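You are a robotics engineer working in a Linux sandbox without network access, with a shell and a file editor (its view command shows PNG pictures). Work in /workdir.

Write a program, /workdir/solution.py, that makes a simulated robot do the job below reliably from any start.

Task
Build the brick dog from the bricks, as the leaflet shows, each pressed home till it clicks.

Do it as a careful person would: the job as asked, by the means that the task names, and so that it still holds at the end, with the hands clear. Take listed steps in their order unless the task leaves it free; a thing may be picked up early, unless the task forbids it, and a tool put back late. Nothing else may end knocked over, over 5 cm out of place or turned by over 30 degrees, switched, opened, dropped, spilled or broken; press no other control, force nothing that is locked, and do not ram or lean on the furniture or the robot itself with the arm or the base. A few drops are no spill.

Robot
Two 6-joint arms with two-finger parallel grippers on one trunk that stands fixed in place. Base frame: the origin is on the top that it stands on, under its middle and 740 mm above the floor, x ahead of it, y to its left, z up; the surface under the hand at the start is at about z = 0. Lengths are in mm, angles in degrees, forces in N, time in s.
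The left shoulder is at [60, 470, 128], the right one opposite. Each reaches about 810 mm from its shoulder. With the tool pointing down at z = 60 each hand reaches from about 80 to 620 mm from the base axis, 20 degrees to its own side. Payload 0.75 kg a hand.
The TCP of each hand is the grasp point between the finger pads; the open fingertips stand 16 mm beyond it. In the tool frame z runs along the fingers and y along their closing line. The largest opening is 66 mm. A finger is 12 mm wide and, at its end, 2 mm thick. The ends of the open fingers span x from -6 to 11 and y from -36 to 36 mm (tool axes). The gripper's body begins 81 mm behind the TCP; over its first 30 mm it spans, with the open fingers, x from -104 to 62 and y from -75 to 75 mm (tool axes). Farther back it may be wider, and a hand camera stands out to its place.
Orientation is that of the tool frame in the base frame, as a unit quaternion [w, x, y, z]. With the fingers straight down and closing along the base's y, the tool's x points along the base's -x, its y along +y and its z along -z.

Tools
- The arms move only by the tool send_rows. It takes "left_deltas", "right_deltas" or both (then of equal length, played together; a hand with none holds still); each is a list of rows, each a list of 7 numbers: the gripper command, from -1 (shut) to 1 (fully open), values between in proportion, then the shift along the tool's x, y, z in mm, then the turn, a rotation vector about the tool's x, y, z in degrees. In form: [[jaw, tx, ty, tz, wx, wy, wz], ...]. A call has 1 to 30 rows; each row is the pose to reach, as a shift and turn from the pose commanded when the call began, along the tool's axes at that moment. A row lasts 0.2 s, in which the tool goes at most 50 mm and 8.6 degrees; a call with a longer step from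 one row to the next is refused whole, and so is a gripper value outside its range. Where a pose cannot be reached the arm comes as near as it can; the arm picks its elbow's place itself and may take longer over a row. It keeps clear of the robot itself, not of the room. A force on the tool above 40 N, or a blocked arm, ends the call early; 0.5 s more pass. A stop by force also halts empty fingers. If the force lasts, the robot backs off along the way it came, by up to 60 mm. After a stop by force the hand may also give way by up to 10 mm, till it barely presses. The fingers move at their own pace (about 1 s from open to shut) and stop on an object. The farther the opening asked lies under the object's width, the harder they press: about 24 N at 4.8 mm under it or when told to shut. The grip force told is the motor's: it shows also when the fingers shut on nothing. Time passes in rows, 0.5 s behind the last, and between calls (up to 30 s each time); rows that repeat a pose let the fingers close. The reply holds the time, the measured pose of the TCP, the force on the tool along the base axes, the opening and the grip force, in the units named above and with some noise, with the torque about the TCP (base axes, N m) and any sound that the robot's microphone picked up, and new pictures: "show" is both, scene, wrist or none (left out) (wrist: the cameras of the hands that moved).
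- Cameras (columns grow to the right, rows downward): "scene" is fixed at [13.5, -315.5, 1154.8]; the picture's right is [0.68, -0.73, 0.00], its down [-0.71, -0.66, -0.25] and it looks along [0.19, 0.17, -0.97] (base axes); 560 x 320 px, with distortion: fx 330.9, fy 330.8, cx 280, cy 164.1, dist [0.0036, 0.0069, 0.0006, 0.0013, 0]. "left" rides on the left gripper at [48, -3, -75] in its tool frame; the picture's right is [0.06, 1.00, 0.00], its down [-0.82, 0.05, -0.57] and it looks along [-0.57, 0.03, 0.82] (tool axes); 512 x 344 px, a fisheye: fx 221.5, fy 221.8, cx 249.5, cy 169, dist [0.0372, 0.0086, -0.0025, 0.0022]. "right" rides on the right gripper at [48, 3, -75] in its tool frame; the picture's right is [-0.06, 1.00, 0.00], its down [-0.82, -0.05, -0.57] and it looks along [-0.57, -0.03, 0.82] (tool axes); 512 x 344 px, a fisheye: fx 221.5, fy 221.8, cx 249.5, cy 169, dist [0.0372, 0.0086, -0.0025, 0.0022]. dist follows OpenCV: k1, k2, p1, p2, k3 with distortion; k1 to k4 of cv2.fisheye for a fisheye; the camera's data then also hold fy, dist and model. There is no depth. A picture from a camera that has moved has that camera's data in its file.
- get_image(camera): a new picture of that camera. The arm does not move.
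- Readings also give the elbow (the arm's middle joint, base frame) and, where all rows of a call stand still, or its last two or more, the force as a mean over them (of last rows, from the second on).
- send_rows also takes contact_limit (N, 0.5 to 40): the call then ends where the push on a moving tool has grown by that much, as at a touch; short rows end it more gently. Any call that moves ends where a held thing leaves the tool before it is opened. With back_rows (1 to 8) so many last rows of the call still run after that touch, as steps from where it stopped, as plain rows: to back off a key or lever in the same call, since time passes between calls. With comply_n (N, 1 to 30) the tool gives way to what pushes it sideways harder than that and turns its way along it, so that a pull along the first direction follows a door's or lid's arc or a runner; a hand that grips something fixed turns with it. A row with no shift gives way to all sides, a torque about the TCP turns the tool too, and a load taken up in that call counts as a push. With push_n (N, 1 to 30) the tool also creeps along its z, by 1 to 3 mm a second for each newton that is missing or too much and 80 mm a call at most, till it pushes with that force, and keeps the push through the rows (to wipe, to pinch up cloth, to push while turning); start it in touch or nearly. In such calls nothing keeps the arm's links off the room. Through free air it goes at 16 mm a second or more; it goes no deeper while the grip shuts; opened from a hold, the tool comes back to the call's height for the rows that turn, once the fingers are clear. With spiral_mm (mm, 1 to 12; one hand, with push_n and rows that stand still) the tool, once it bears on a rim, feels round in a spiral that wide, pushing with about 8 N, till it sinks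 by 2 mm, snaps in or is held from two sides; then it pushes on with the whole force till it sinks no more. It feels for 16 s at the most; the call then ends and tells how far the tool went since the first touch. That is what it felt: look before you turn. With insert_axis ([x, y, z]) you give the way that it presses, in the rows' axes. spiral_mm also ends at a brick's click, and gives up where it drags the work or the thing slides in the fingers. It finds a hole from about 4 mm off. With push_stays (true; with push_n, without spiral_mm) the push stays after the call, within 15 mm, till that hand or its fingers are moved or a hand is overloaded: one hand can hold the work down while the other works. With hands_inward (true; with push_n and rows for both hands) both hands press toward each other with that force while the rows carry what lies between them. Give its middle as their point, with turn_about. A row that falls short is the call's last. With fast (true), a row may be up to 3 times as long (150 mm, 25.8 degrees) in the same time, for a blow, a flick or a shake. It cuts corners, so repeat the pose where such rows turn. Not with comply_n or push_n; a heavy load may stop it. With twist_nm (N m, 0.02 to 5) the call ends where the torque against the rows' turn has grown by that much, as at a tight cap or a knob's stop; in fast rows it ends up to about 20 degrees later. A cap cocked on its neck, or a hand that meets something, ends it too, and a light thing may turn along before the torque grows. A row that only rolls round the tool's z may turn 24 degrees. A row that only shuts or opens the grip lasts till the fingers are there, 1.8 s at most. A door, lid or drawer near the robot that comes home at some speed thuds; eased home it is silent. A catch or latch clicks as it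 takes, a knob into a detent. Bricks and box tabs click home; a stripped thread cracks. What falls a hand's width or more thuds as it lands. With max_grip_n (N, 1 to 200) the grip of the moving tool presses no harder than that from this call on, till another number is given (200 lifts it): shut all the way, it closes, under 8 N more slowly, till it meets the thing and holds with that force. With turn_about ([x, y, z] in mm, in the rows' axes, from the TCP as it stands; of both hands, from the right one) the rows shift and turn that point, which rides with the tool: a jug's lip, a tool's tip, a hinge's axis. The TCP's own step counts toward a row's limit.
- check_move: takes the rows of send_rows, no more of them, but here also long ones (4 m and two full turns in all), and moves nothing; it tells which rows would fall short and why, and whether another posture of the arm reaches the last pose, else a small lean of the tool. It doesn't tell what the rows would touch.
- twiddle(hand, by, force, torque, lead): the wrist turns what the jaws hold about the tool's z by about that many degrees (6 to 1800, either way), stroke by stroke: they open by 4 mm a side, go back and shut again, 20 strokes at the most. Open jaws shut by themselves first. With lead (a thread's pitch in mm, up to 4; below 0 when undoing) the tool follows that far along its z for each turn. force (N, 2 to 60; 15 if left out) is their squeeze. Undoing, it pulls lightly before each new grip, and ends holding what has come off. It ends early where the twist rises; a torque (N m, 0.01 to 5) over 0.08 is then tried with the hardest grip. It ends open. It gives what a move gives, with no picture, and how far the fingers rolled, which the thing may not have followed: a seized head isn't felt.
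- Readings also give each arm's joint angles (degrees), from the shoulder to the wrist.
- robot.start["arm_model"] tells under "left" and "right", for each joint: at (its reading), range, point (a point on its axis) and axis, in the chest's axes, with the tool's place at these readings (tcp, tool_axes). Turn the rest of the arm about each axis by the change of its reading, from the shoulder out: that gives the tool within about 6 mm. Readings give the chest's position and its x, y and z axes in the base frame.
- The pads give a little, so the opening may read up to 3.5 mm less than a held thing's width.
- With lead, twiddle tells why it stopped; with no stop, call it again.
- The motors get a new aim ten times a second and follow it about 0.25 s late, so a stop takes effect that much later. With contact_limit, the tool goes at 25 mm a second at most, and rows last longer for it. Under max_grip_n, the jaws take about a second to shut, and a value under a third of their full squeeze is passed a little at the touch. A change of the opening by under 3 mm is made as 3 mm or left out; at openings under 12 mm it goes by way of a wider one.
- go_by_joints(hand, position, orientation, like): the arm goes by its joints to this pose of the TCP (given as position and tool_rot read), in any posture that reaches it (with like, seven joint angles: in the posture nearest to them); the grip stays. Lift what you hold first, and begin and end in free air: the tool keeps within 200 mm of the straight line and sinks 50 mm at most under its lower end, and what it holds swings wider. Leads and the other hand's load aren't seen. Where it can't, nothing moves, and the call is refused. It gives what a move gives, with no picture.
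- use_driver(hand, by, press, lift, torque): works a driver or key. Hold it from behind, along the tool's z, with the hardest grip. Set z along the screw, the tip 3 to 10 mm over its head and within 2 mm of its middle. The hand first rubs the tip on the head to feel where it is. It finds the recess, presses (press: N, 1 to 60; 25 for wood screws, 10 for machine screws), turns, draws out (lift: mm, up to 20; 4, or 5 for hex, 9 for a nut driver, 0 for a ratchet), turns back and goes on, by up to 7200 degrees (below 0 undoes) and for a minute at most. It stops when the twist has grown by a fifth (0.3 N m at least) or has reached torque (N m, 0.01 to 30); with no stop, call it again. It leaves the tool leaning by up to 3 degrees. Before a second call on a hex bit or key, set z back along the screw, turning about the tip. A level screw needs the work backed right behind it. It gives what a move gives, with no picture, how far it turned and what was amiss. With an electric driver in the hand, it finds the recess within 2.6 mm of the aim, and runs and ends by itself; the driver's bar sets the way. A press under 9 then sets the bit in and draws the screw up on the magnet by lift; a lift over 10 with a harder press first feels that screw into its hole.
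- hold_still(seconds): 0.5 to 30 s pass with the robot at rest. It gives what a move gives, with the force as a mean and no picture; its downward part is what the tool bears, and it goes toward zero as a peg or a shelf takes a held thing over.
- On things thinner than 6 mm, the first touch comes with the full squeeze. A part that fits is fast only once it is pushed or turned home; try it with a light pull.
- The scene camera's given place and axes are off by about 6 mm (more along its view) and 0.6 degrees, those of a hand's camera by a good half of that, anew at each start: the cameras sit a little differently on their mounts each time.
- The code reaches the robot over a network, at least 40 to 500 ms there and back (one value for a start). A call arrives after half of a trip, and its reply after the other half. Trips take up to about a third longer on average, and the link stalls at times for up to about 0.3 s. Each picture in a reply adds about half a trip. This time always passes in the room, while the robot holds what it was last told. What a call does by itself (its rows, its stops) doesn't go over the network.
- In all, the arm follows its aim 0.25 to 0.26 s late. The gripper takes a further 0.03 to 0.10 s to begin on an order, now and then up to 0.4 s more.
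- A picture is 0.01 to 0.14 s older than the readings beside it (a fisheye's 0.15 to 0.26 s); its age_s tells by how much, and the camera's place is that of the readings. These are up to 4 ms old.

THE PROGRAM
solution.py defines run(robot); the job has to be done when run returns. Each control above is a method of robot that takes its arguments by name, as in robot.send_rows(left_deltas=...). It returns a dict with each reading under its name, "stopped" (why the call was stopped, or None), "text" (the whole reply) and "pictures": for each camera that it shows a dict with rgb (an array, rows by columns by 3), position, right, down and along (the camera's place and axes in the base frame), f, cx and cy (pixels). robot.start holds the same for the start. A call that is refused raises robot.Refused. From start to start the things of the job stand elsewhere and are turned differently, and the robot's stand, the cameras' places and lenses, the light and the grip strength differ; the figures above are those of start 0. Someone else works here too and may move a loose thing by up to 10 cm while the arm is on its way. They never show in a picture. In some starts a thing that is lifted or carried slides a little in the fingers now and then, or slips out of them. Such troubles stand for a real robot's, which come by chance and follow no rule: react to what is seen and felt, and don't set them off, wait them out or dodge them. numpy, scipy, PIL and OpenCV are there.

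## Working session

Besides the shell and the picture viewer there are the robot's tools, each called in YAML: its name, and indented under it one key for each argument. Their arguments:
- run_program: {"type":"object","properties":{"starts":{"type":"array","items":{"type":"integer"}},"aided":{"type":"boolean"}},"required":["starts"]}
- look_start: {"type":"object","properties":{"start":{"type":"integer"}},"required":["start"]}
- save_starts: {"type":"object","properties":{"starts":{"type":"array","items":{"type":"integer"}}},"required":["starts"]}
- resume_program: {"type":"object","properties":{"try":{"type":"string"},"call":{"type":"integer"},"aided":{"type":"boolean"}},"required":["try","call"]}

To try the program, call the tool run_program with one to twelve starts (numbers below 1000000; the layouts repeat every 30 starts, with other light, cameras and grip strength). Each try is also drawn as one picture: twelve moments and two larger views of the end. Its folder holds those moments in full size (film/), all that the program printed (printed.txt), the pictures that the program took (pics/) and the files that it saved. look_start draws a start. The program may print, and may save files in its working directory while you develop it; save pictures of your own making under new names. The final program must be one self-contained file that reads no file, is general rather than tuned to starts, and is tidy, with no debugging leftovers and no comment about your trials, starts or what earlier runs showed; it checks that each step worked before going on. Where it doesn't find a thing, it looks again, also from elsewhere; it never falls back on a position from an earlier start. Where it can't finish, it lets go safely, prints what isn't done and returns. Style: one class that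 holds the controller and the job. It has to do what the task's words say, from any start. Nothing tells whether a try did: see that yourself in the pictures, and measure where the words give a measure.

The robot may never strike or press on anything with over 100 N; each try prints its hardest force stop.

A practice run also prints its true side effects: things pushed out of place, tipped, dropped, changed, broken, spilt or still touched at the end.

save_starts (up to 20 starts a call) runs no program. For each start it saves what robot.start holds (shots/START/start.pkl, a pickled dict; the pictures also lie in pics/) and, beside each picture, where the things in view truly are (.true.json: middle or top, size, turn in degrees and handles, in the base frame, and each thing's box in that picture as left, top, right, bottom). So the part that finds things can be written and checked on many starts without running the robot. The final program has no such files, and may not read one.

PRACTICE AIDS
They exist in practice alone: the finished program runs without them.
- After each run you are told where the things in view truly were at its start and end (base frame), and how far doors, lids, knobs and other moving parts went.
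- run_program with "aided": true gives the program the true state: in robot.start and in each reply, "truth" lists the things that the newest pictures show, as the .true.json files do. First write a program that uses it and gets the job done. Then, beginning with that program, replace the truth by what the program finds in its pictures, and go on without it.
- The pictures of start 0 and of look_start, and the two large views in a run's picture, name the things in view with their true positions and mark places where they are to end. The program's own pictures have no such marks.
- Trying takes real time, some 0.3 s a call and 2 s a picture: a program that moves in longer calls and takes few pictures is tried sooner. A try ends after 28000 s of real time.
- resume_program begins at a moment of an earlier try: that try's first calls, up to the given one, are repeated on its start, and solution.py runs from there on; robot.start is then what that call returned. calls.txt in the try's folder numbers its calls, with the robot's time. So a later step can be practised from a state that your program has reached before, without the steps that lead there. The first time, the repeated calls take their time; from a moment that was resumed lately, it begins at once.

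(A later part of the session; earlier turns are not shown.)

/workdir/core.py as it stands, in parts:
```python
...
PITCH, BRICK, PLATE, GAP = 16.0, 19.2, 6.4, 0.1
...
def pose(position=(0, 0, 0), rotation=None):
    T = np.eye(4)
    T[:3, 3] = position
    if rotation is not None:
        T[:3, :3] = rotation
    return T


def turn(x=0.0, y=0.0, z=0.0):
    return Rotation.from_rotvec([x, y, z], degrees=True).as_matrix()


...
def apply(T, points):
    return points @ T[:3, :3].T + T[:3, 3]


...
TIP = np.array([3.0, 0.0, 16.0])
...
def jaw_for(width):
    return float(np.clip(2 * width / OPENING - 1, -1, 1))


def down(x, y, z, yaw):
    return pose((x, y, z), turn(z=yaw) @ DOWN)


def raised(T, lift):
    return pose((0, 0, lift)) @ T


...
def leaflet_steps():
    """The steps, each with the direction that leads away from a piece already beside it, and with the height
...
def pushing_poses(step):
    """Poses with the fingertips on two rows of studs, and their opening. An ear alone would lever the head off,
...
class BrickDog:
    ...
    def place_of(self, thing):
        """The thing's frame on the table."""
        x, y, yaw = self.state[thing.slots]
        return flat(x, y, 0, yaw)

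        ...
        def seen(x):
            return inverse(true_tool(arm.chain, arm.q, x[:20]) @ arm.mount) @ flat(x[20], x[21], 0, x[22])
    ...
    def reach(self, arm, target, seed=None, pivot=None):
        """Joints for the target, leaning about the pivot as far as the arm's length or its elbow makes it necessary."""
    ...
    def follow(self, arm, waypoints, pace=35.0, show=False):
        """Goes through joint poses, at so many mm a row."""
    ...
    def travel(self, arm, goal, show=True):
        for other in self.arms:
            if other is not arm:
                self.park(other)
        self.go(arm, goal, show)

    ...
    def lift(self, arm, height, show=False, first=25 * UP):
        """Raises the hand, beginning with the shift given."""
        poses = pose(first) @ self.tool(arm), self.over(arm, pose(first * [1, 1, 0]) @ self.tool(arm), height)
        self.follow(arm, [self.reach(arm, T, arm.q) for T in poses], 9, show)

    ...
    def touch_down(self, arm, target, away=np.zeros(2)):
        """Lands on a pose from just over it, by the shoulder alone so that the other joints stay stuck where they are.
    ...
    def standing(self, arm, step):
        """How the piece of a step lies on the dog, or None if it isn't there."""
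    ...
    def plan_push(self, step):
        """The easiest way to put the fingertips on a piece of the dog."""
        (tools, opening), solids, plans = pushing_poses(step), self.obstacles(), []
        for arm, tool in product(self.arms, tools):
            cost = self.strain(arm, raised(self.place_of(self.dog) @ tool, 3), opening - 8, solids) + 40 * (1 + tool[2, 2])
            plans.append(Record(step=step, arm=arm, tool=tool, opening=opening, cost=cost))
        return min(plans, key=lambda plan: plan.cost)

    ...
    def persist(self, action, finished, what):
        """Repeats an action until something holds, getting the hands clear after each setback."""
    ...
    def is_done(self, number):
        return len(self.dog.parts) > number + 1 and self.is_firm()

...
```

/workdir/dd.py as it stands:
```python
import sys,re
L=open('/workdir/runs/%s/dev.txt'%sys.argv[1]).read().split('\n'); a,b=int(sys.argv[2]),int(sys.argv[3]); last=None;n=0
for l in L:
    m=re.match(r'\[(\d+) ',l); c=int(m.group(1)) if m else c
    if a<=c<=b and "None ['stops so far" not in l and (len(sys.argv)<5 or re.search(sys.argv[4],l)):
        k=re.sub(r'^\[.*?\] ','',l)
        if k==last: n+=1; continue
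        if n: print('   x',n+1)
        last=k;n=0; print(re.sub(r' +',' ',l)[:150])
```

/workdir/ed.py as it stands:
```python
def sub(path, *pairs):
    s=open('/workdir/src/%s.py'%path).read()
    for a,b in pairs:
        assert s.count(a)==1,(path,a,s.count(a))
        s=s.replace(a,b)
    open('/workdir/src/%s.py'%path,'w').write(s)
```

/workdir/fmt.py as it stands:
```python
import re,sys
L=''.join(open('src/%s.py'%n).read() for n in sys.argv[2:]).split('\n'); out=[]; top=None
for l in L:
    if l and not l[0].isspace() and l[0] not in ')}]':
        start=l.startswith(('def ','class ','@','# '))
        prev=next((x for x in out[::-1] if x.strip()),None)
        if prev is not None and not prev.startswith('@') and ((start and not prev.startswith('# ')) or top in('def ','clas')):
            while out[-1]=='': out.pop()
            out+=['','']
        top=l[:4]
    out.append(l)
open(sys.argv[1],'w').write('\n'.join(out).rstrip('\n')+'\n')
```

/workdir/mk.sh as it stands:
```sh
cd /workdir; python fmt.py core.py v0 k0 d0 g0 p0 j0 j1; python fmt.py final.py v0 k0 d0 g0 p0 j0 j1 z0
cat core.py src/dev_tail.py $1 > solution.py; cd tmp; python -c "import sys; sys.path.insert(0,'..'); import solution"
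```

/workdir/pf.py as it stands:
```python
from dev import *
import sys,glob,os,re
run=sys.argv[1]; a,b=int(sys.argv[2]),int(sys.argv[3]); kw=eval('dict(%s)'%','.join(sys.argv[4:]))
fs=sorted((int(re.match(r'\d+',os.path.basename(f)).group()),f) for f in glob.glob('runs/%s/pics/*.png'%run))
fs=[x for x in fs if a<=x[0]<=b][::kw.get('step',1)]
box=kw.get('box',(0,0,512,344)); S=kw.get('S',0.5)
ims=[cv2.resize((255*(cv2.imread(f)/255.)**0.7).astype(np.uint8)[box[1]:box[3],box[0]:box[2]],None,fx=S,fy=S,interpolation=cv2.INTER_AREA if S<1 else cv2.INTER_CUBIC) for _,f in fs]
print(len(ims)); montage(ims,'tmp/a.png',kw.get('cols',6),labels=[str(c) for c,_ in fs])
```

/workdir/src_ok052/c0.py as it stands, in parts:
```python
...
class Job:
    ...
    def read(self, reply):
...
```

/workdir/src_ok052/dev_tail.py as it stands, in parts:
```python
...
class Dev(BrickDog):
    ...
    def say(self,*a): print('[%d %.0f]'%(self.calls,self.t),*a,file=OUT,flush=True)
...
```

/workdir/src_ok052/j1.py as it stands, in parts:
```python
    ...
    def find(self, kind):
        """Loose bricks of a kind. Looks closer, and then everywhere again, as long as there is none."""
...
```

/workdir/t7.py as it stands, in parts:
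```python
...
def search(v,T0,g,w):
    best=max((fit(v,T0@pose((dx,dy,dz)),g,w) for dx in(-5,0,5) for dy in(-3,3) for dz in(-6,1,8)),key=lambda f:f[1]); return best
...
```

```bash
cd /workdir && sh mk.sh && tail -3 solution.py | cut -c1-100 && python pf.py 052_start136 700 990 S=0.55 cols=6 "box=(70,0,450,344)"
```

```text
    except Exception: J.say(traceback.format_exc())
    finally: J.save()
    print('parts',J.dog and len(J.dog.parts)-1,'joints',J.joints,'clicks',J.clicks,'unheard',J.unhea
34
```

run_program:
  starts: [136,140]
  aided: true

```text
start 136: the program ran to its end; ended at 1474 s after 687 calls; force stops 0; side effects: none; picture: runs/053_start136/film.png
truly, at the start (base frame, mm): green base plate middle [243.0, -102.0, 5.0], turned 134.0 degrees; white two-by-four brick middle [213.0, -262.0, 12.0], turned 99.0 degrees; white two-by-four brick middle [279.0, -309.0, 12.0], turned 59.0 degrees; red round brick middle [317.0, -538.0, 12.0], turned 161.0 degrees; orange two-by-two brick middle [396.0, -595.0, 12.0], turned 104.0 degrees; orange two-by-two brick middle [357.0, -403.0, 12.0], turned -1.0 degrees; white two-by-eight brick middle [361.0, 102.0, 12.0], turned 172.0 degrees; orange two-by-two brick middle [385.0, -257.0, 12.0], turned -48.0 degrees; black two-by-three brick middle [327.0, 265.0, 12.0], turned -41.0 degrees; orange two-by-three brick middle [150.0, 148.0, 12.0], turned 62.0 degrees; orange two-by-two sloped brick middle [467.0, -61.0, 12.0], turned 105.0 degrees; blue two-by-three building plate middle [205.0, -398.0, 5.0], turned 79.0 degrees; white one-by-two brick middle [241.0, 251.0, 12.0], turned 117.0 degrees; white two-by-four brick middle [474.0, -467.0, 12.0], turned 43.0 degrees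; orange two-by-four brick middle [382.0, 177.0, 12.0], turned -133.0 degrees; black round plate middle [471.0, -212.0, 5.0], turned 21.0 degrees
truly, at the end (base frame, mm): green base plate middle [236.0, -119.0, 5.0], turned 135.0 degrees; white two-by-four brick middle [213.0, -96.0, 18.0], turned 45.0 degrees; white two-by-four brick middle [281.0, -164.0, 18.0], turned 45.0 degrees; red round brick middle [180.0, -62.0, 18.0], turned -135.0 degrees; orange two-by-two brick middle [281.0, -164.0, 76.0], turned -135.0 degrees; orange two-by-two brick middle [225.0, -108.0, 140.0], turned 45.0 degrees; white two-by-eight brick middle [247.0, -130.0, 57.0], turned 135.0 degrees; orange two-by-two brick middle [281.0, -164.0, 37.0], turned -45.0 degrees; black two-by-three brick middle [253.0, -136.0, 76.0], turned 135.0 degrees; orange two-by-three brick middle [219.0, -102.0, 76.0], turned 135.0 degrees; orange two-by-two sloped brick middle [281.0, -164.0, 95.0], turned 135.0 degrees; blue two-by-three building plate middle [219.0, -102.0, 89.0], turned 135.0 degrees; white one-by-two brick middle [286.0, -170.0, 114.0], turned 44.0 degrees; white two-by-four brick middle [213.0, -96.0, 101.0], turned 135.0 degrees; black round plate middle [202.0, -85.0, 114.0], turned -45.0 degrees; orange two-by-two brick middle [213.0, -96.0, 37.0], turned 135.0 degrees
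The dog is built, and every piece has clicked home.
parts 18 joints 18 clicks 18 unheard [] t 1474.1 cpu 122

start 140: the program ran to its end; ended at 1583 s after 696 calls; force stops 2, the hardest at 42 N; side effects: none; picture: runs/053_start140/film.png
truly, at the start (base frame, mm): green base plate middle [335.0, -229.0, 5.0], turned -87.0 degrees; white two-by-four brick middle [178.0, -272.0, 12.0], turned -153.0 degrees; white two-by-four brick middle [346.0, -597.0, 12.0], turned -28.0 degrees; red round brick middle [292.0, -93.0, 12.0], turned 82.0 degrees; orange two-by-two brick middle [426.0, -180.0, 12.0], turned 3.0 degrees; orange two-by-two brick middle [441.0, -298.0, 12.0], turned -171.0 degrees; white two-by-eight brick middle [493.0, -253.0, 12.0], turned -92.0 degrees; orange two-by-two brick middle [345.0, -369.0, 12.0], turned -18.0 degrees; black two-by-three brick middle [480.0, -87.0, 12.0], turned 31.0 degrees; orange two-by-three brick middle [402.0, -52.0, 12.0], turned 74.0 degrees; orange two-by-two sloped brick middle [559.0, 139.0, 12.0], turned -1.0 degrees; blue two-by-three building plate middle [418.0, -437.0, 5.0], turned 93.0 degrees; white one-by-two brick middle [166.0, 188.0, 12.0], turned 112.0 degrees; white two-by-four brick middle [269.0, -421.0, 12.0], turned -150.0 degrees; orange two-by-four brick middle [365.0, 118.0, 12.0], turned -42.0 degrees; black round plate middle [446.0, -585.0, 5.0], turned 121.0 degrees
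truly, at the end (base frame, mm): green base plate middle [324.0, -225.0, 5.0], turned -87.0 degrees; white two-by-four brick middle [322.0, -193.0, 101.0], turned -87.0 degrees; white two-by-four brick middle [328.0, -289.0, 18.0], turned 3.0 degrees; red round brick middle [320.0, -145.0, 18.0], turned 93.0 degrees; orange two-by-two brick middle [322.0, -193.0, 37.0], turned 3.0 degrees; orange two-by-two brick middle [328.0, -289.0, 37.0], turned -177.0 degrees; white two-by-eight brick middle [325.0, -241.0, 57.0], turned -87.0 degrees; orange two-by-two brick middle [327.0, -289.0, 76.0], turned 93.0 degrees; black two-by-three brick middle [325.0, -249.0, 76.0], turned -87.0 degrees; orange two-by-three brick middle [323.0, -201.0, 76.0], turned 93.0 degrees; orange two-by-two sloped brick middle [327.0, -289.0, 95.0], turned 93.0 degrees; blue two-by-three building plate middle [322.0, -201.0, 89.0], turned 93.0 degrees; white one-by-two brick middle [328.0, -297.0, 114.0], turned -177.0 degrees; white two-by-four brick middle [322.0, -193.0, 18.0], turned -177.0 degrees; orange two-by-four brick middle [323.0, -209.0, 121.0], turned -177.0 degrees; black round plate middle [321.0, -177.0, 114.0], turned -87.0 degrees
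The dog is built, but a click is missing since the black slope was set.
parts 18 joints 18 clicks 18 unheard ['black slope'] t 1583.0 cpu 98
```

```bash
cd /workdir && python dd.py 053_start140 520 700 | cut -c1-260; grep -c . runs/053_start140/dev.txt; grep "pop" runs/053_start140/dev.txt | grep -v DONE | cut -c1-200
```

```text
[523 1219] put down orange 2x2 
[528 1236] settle 2.0 3 [-0.85 1.76 -2.03 0.48 0.18 -0.04] [-0.3, -0.2, 4.9] [-0.04, 0.08, 0.06] [ 0.03 -0.15 -0.07 -0.05 -0.08 0.07]
[530 1240] at [190.04 63.12 61.81]
[530 1240] plan orange 2x2 [190.92 58.05 -89.96] right cost 0.0/0.0 (180, 0, 0, 0) 
[546 1285] lying aside 0.20 above 4.25 [-0.02 0.13 4.25 0.05 0.02 -0.39] F 0.1 n 1 m 0.46 0.44
[551 1291] press 4/2.2 8/3.3 9/5.1 18/5.3 click 2/5.2
[553 1295] DONE 15 orange 2x2 pushes 0 pops 0 asks 0
[553 1295] plan black slope [159.86 -23.38 167.49] right cost 0.1/0.0 (0, 0, 0, 0) 
[572 1352] lying aside 1.05 above 3.70 [ 0.97 0.39 3.71 -0.26 -0.05 0.05] F -2.1 n 3 m 0.51 0.40
[579 1360] press 2/0.3 7/1.8 13/1.8 14/1.8 13/1.9 15/1.9 3/1.8
[580 1360] lying aside 1.64 above 2.37 [ 1.38 0.88 2.39 -0.44 -0.14 0.09] F 3.4 n 3 m 0.50 0.39
[588 1378] lying aside 1.08 above 2.18 [ 1.03 0.26 2.17 -0.23 0.09 0.12] F -0.5 n 3 m 0.49 0.40
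[594 1385] press 3/0.1 5/0.9 6/1.4 6/2.3 8/3.7 -2/3.8
[595 1385] lying aside 0.74 above -0.77 [ 0.71 -0.19 -0.73 -0.18 -0.32 0.01] F -2.0 n 3 m 0.47 0.41
[598 1394] TOP PRESS 16 standing [ 0.53 0.34 -1.02 -0.09 -0.22 -0.54]
[612 1420] press 20/0.1 19/0.1 29/0.1 31/0.2 40/0.2 -1/0.0
[616 1426] TOP PRESS 16 standing [ 0.3 0.18 -0.62 -0.17 1.07 -0.52]
[629 1452] reply ['stopped in row 1 (right hand): the force on the tool passed its limit at 40 N (the readings are from after the stop); the commanded
[630 1453] press 16/0.1 26/0.1 27/0.1 33/0.2 1/0.0 -5/-0.2
[634 1459] TOP PRESS 16 standing [ 0.45 0.32 -1.06 -0.06 0.38 -0.49]
[645 1476] reply ['stopped in row 1 (right hand): the force on the tool passed its limit at 42 N (the readings are from after the stop); the commanded
[646 1477] press 17/0.0 21/0.1 24/0.1 33/0.2 34/0.2 1/0.0 -6/-0.2
[647 1478] DONE 16 black slope pushes 3 pops 0 asks 0
[647 1478] plan black slope [296.3 3.34 -33.09] right cost 0.1/0.0 (180, 0, 0, 0) 
[658 1507] grip 0.45 170 [-1.01 -0.29 2.52 0.15 -5.4 -0.07]
[661 1516] grip 0.43 171 [ 0.02 0.02 -0.23 0.14 -0.12 -0.1 ]
[667 1531] grip 0.44 171 [ 0.03 -0. -0.28 -0.02 -0.35 0.05]
[667 1531] lying aside 0.45 above 3.68 [0.06 0.51 3.64 0.05 0.29 0.56] F -1.1 n 3 m 0.44 0.42
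[678 1542] press 6/0.1 7/0.2 13/0.3 13/0.4 10/3.3 11/3.9 18/3.9 15/4.0 20/4.1 19/4.3 -2/4.4 click
[679 1544] reply ['heard: pop']
[681 1551] TOP PRESS 15 standing [-1. -0.29 0.76 -1.26 1.26 -0.32]
[694 1577] press 12/0.1 17/0.1 23/0.2 31/0.2 click 0/-0.0
[695 1578] DONE 17 black slope pushes 1 pops 1 asks 0

137
[679 1544]   reply ['heard: pop']
```

View /workdir/tmp/a.png

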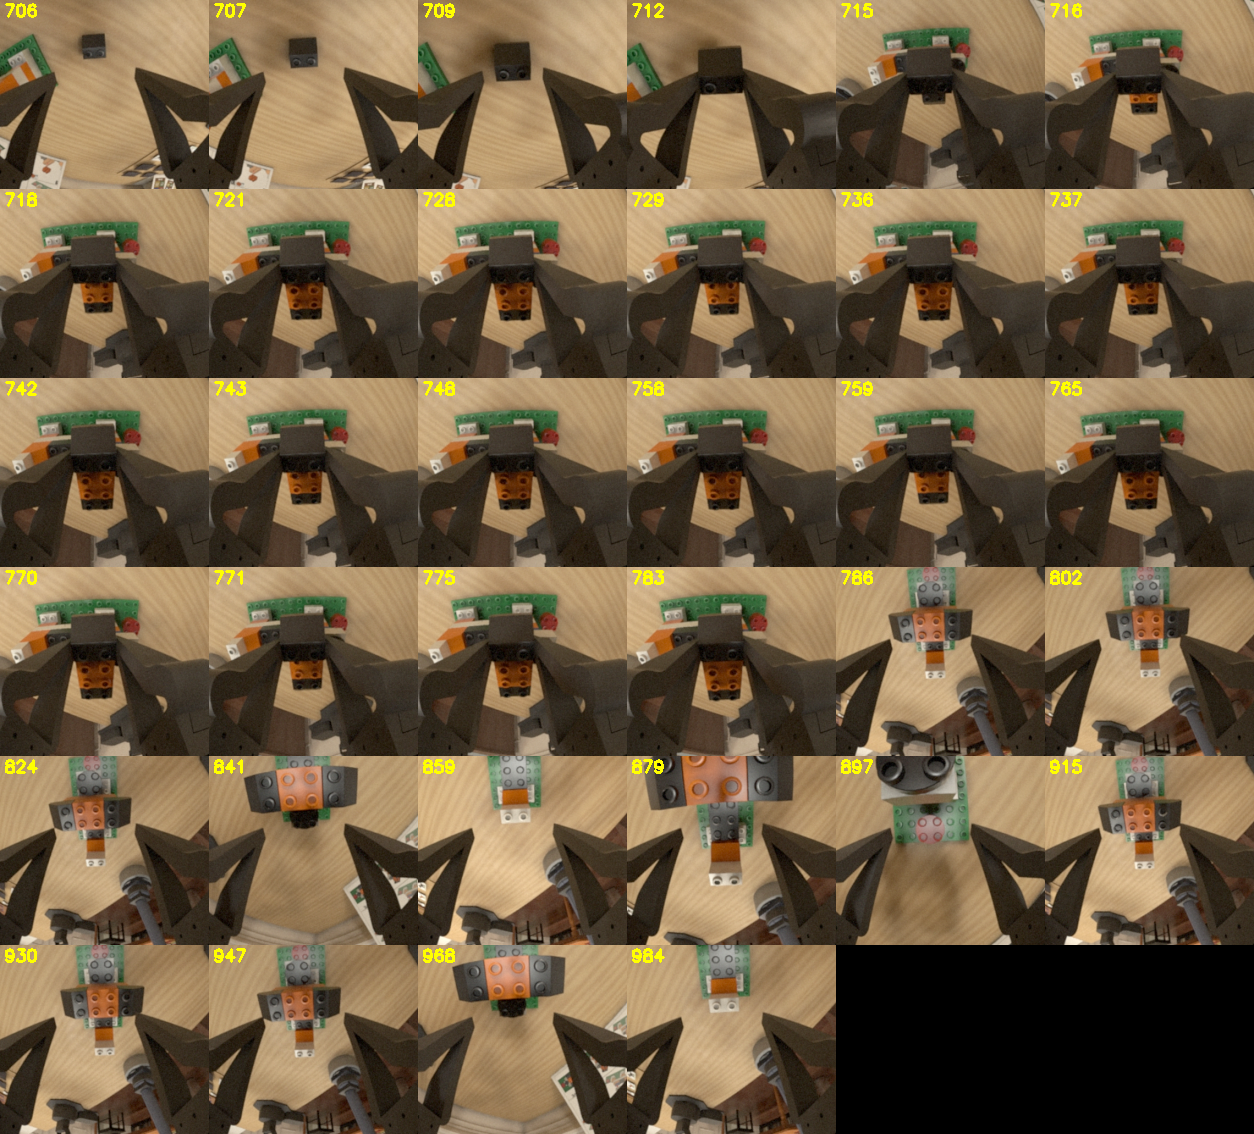

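```bash
cd /workdir && cat > t58.py <<'E'
import glob,re
for r in sorted(glob.glob('runs/04[238]_*')+glob.glob('runs/05[13]_*')):
    t=open(r+'/dev.txt').read(); i=t.find('DONE 15')
    if i<0: continue
    o=[]
    for l in t[i:].split('\n')[1:]:
        if 'TOP PRESS' in l: o.append('T'+l.split()[4])
        elif ' press ' in l:
            f=[int(x) for x in re.findall(r'(-?\d+)/',l)]; s=''.join(w[0].upper() for w in re.findall('click|pop',l))
            o.append('%d%s'%(max(f),s))
        elif 'heard' in l and not re.search('pop.*click|click.*pop',l): o.append('('+''.join(w[0] for w in re.findall('click|pop',l))+')')
        elif 'DONE' in l: o.append('|')
    print(r[5:],' '.join(o))
E
python t58.py
```

```text
042_start100 12C | 8C |
042_start101 12C | 13C |
042_start107 14C | 16CP T15 14C |
042_start90 8C | (p) 13CP T15 8C |
042_start91 20 8C | T15 24 T17 (c) |
042_start92 8C | 11C |
042_start93 12C | (p) 15CP T15 8C |
042_start94 14 10C | 12C |
042_start95 14C | 16 9C |
042_start96 10C | 15 T17 (c) |
042_start97 9C | 6 T17 (c) |
042_start98 8 T16 37 T16 14C | 10C |
043_start102 16C | 18 (p) 10PC T15 32 T17 38 T15 35 T17 38 T15 37 T17 36 |
043_start103 10C | 13C |
043_start104 11C | 7C |
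043_start105 6C | 12C |
043_start106 8 T16 9C | 8 T17 8C |
043_start108 16C | 11C |
043_start109 8 T16 8C | 12C |
043_start110 8 T16 (c) | 9 T17 10C |
043_start111 T15 32 T16 (c) | (p) 26CP (c) |
043_start112 20PC T15 26C | (p) T15 33C 10C |
043_start113 14C | 16C |
043_start99 16 13C | 17 8C |
048_start114 17PC T15 10C | 14 21 (p) 19CP T15 7C |
048_start115 12C | (p) 19CP T15 28 T17 (c) |
048_start116 16 11C | (p) 15P T15 (c) 39 T17 (c) |
048_start117 15 8C | 13PC T15 16C |
048_start118 8C | 10C |
048_start119 8C | 16C |
048_start120 16 15C | 18CP T15 38C |
048_start121 7C | 11C |
048_start123 9C | (p) 9CP T15 33 T17 6C |
048_start125 10C | 16 15 4C |
051_start114 7C | 14 0C |
051_start122 18PC T15 9C | 15 8C |
051_start124 19C | 17 7 T17 12C |
051_start125 14 21C | 21CP T15 10C |
051_start126 11C | 17 T17 12C |
051_start127 7C | 16 8 T17 36 T17 (c) |
051_start128 8C | 12C |
051_start129 20PC T15 (p) 16C T16 (c) | 14C |
051_start130 10C | 13C |
051_start131 8C | 8C |
051_start132 8C | 14 T17 (c) 34C |
051_start133 6C | 14C |
053_start136 18C | 11 T17 (c) |
053_start140 15 8 T16 40 T16 33 T16 34 | 20C (p) T15 31C |
```

```bash
cd /workdir && cat src/x_ears.py src/x_top.py | cut -c1-240; grep -n "pushing_poses\|plan_push" src/*.py mock.py | cut -c1-160
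```

```text
LEAFLET=(('white 2x4',2,0,1,0),('orange 2x4',1,0,4,90),('orange 2x2',1,0,7,0),('black slope',1,-2,7,-90),('black slope',1,2,7,90))
_press=Dev.press
def press(self,arm,above,first,most,gently=False):
    if gently and len(self.dog.parts)==5: self.say('seat only'); _press(self,arm,above,4,4,gently); return 27
    return _press(self,arm,above,first,most,gently)
Dev.press=press

_attach,_seat=Dev.attach,Dev.seat
def attach(self,arm,step,site):
    if (step.number+int(self.robot.start['left_position'][0]*10))%3==0 and not getattr(step,'spoilt',0):
        step.spoilt=1; rng=np.random.default_rng(int(self.t*10)); aim=2.5*COMPASS[rng.integers(24)]+2.5*step.away
        self.touch_down(arm,*(self.over_site(arm,site,STUD_HEIGHT,aim+k*step.away) for k in (0,3)))
        self.take_stock(arm,site); self.say('SPOIL',step.number,step.kind,aim)
        solids=self.obstacles(); self.dog.parts.append((shape(step.kind),step.site)); return self.release(arm,solids)
    _attach(self,arm,step,site)
def seat(self,arm,step,site,lying,clicks,clung):
    if clung: self.say('CLUNG',clung)
    if (step.number+int(self.robot.start['left_position'][0]*10))%3==1 and not getattr(step,'spoilt',0) and is_engaged(lying,.3) and self.clicks==clicks:
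        step.spoilt=1; self.press(arm,lying.above,5,5,True); self.say('SPOIL lift',step.number,step.kind)
        return self.clicks>clicks
    return _seat(self,arm,step,site,lying,clicks,clung)
Dev.attach,Dev.seat=attach,seat
src/j1.py:552:    def plan_push(self, step):
src/j1.py:554:        (tools, opening), solids, plans = pushing_poses(step), self.obstacles(), []
src/j1.py:574:        plans = [self.plan_push(step) for step in (tops_of(built) if self.pops else built[-1:])]
src/p0.py:52:def pushing_poses(step):
```

```bash
cd /workdir && cat > e3.py <<'E'
from ed import sub
sub('p0',('''An ear alone would lever the head off,
    so there the second finger bears on the far side of the head."""''','''A hard push on an ear levers the head off,
    so there the second finger stands just over the far side of the head."""'''),
('''    x, turned, opening = (x - PITCH, 90, 2 * PITCH - 2) if step.overhangs else (x, 0, PITCH - 2)
    return [step.site @ down(x, y, z, turned + yaw) @ pose(rotation=turn(y=pitch)) @ pose(-TIP)
''','''    lean, inward, turned, opening = (2, PITCH, 90, 2 * PITCH - 2) if step.overhangs else (0, 0, 0, PITCH - 2)
    return [step.site @ pose((x, y, z), turn(y=lean)) @ down(-inward, 0, 0, turned + yaw) @ pose(rotation=turn(y=pitch)) @ pose(-TIP)
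'''))
sub('j1',('''            self.press(arm, above + 1, 38, 38)
''','''            force = min(18 + 10 * rounds, 38) if step.overhangs else 38
            self.press(arm, above + 1, force, force, step.overhangs)
'''))
E
python e3.py && cat > src/x_ears.py <<'E'

LEAFLET=(('white 2x4',2,0,1,0),('orange 2x4',1,0,4,90),('orange 2x2',1,0,7,0),('black slope',1,-2,7,-90),('black slope',1,2,7,90))
_press,_build=Dev.press,Dev.build
def press(self,arm,above,first,most,gently=False):
    if gently and arm.held: self.say('seat only'); _press(self,arm,above,4,4,gently); return 27
    return _press(self,arm,above,first,most,gently)
def build(self):
    _build(self)
    for number in (3,4):
        self.say('THRESHOLD',number); plan=self.plan_push(self.steps[number]); arm=plan.arm
        self.travel(arm,self.reach(arm,raised(self.place_of(self.dog)@plan.tool,30))); self.standing(arm,plan.step)
        arm.jaw=jaw_for(plan.opening); target=self.dog.seen@plan.tool
        self.follow(arm,[self.reach(arm,raised(target,15),arm.q)],5); self.touch_down(arm,target)
        self.press(arm,1,38,38,True); self.lift(arm,30); arm.jaw=1.0
        self.persist(self.advance,lambda: self.is_done(4),'test'); self.joints,self.pops,self.pushes=5,0,0
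Dev.press,Dev.build=press,build
E
sh mk.sh src/x_ears.py && cd tmp && python -c "
import sys; sys.path.insert(0,'..')
from core import *
np.set_printoptions(suppress=True,precision=2)
s=leaflet_steps()
for n in (15,16,17):
    T,o=pushing_poses(s[n]); print(n,[apply(T[0],TIP+[0,k*(o/2+1),0]) for k in (1,-1)])
"
```

```text
15 [array([ 16. ,   8. , 151.5]), array([ 16. ,  -8. , 151.5])]
16 [array([ 16.  ,   7.98, 152.62]), array([ 16. , -24. , 151.5])]
17 [array([ 16.  ,  -7.98, 152.62]), array([ 16. ,  24. , 151.5])]
```

```bash
cd /workdir; ls; cat mk.sh; cat src/x_ears.py; wc -l src/*.py
```

```text
area.py
bench.py
core.py
cr2.py
crops.py
dbg.py
dd.py
dev.py
dv.py
e.py
e1.py
e2.py
e3.py
ed.py
edge.py
explib.py
final.py
fmt.py
fr.py
hb.py
hm.py
hv.py
lv.py
mc.py
mk.sh
mkres.py
mock.py
pf.py
pics
plot.py
prof.py
rect.py
rooms.py
runs
shots
snap.py
solution.py
src
src_ok029
src_ok039
src_ok042
src_ok048
src_ok051
src_ok052
src_old4
src_old5
src_old6
src_old7
start0
t.py
t1.py
t10.py
t11.py
t12.py
t13.py
t14.py
t15.py
t16.py
t17.py
t18.py
t19.py
t2.py
t20.py
t21.py
t22.py
t23.py
t24.py
t25.py
t26.py
t27.py
t28.py
t29.py
t3.py
t30.py
t31.py
t32.py
t33.py
t34.py
t35.py
t36.py
t37.py
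t38.py
t39.py
t4.py
t40.py
t41.py
t42.py
t43.py
t44.py
t45.py
t46.py
t47.py
t48.py
t49.py
t5.py
t50.py
t51.py
t52.py
t53.py
t54.py
t55.py
t56.py
t57.py
t58.py
t6.py
t7.py
t8.py
t9.py
tmp
tools.py
tr.py
wall.py
z1.py
z2.py
z3.py
z4.py
z5.py
cd /workdir; python fmt.py core.py v0 k0 d0 g0 p0 j0 j1; python fmt.py final.py v0 k0 d0 g0 p0 j0 j1 z0
cat core.py src/dev_tail.py $1 > solution.py; cd tmp; python -c "import sys; sys.path.insert(0,'..'); import solution"

LEAFLET=(('white 2x4',2,0,1,0),('orange 2x4',1,0,4,90),('orange 2x2',1,0,7,0),('black slope',1,-2,7,-90),('black slope',1,2,7,90))
_press,_build=Dev.press,Dev.build
def press(self,arm,above,first,most,gently=False):
    if gently and arm.held: self.say('seat only'); _press(self,arm,above,4,4,gently); return 27
    return _press(self,arm,above,first,most,gently)
def build(self):
    _build(self)
    for number in (3,4):
        self.say('THRESHOLD',number); plan=self.plan_push(self.steps[number]); arm=plan.arm
        self.travel(arm,self.reach(arm,raised(self.place_of(self.dog)@plan.tool,30))); self.standing(arm,plan.step)
        arm.jaw=jaw_for(plan.opening); target=self.dog.seen@plan.tool
        self.follow(arm,[self.reach(arm,raised(target,15),arm.q)],5); self.touch_down(arm,target)
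        self.press(arm,1,38,38,True); self.lift(arm,30); arm.jaw=1.0
        self.persist(self.advance,lambda: self.is_done(4),'test'); self.joints,self.pops,self.pushes=5,0,0
Dev.press,Dev.build=press,build
   165 src/c0.py
   257 src/d0.py
   124 src/dev_tail.py
    27 src/e0.py
    29 src/e1.py
   163 src/g0.py
   489 src/j0.py
   716 src/j1.py
    60 src/k0.py
    58 src/p0.py
    26 src/probe_tail.py
    23 src/r1.py
    11 src/r2.py
    38 src/r3.py
    20 src/r4.py
     8 src/r5.py
    38 src/r6.py
   396 src/v0.py
    59 src/x_beside.py
    33 src/x_drop.py
    16 src/x_ears.py
    22 src/x_odd.py
    20 src/x_probe.py
    19 src/x_pull.py
    29 src/x_state.py
    16 src/x_top.py
     3 src/z0.py
  2865 total
```

```bash
cd /workdir; grep -n "def " src/j1.py; grep -n "def pushing_poses" -A45 src/p0.py
```

```text
3:    def survey(self):
19:    def viewpoints(self, centre, heights, twist, arms):
31:    def look_at(self, centre, heights, twist=0, arms=None):
42:    def find(self, kind):
44:        def promise(thing):
64:    def find_dog(self, arms=None):
75:    def note_fall(self, kind, point, others=None, places=()):
80:    def lose(self, arm):
84:    def spot_fallen(self, view, near, radius):
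105:    def confirm(self, guess):
117:    def suspects(self):
127:    def hunt(self):
140:    def adopt(self, guess):
159:    def strain(self, arm, tool, width, solids):
169:    def best_site(self, arm, step, held, width, solids):
175:    def is_approachable(self, arm, tool, solids):
179:    def best_pick(self, thing, solids, step=None, limit=np.inf, place=None):
196:    def easiest(self, step, solids):
204:    def allowance(self, step, solids):
208:    def plan_pick(self, things, step=None):
224:    def neighbours(self, thing):
226:        def gap(other):
230:    def free_place(self, arm, step, lie):
265:    def shake_in(self, arm, target, show=False):
274:    def settle(self, arm, target, tolerance, tries=4):
283:    def set_jaw(self, arm, width):
287:    def roomy_opening(self, tool, width, solids):
291:    def lift(self, arm, height, show=False, first=25 * UP):
296:    def withdraw(self, arm):
306:    def press(self, arm, above, first, most, gently=False):
326:    def hover(self, arm, goal, aside, dither):
342:    def touch_down(self, arm, target, away=np.zeros(2)):
366:    def approach(self, plan):
382:    def doubt(self, thing):
388:    def pick(self, things, step=None):
390:        def above(height):
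427:    def release(self, arm, solids, first=25 * UP):
439:    def put_down(self, arm, step):
441:        def above(height):
464:    def take_stock(self, arm, site, looseness=1.0):
471:    def over_site(self, arm, site, height, shift=(0, 0)):
474:    def can_set(self, arm, site):
477:    def bring(self, arm, step, site):
498:    def seat(self, arm, step, site, lying, clicks, clung):
511:    def attach(self, arm, step, site):
537:    def standing(self, arm, step):
552:    def plan_push(self, step):
560:    def strike_off(self, step, lying):
570:    def push_home(self):
600:    def make_room(self, step):
616:    def deliver(self, arm, step):
629:    def next_step(self):
632:    def advance(self):
651:    def choose_direction(self):
659:    def persist(self, action, finished, what):
678:    def is_firm(self):
681:    def is_done(self, number):
684:    def build(self):
690:    def clear_away(self):
699:    def report(self, trouble):
702:    def work(self):
52:def pushing_poses(step):
53-    """Poses with the fingertips on two rows of studs, and their opening. A hard push on an ear levers the head off,
54-    so there the second finger stands just over the far side of the head."""
55-    x, y, z = shape(step.kind).studs.mean(0) + UP * STUD_HEIGHT
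56-    lean, inward, turned, opening = (2, PITCH, 90, 2 * PITCH - 2) if step.overhangs else (0, 0, 0, PITCH - 2)
57-    return [step.site @ pose((x, y, z), turn(y=lean)) @ down(-inward, 0, 0, turned + yaw) @ pose(rotation=turn(y=pitch)) @ pose(-TIP)
58-            for pitch in (0, 8, -8, 16, -16, 24, -24) for yaw in (0, 180)], opening
```

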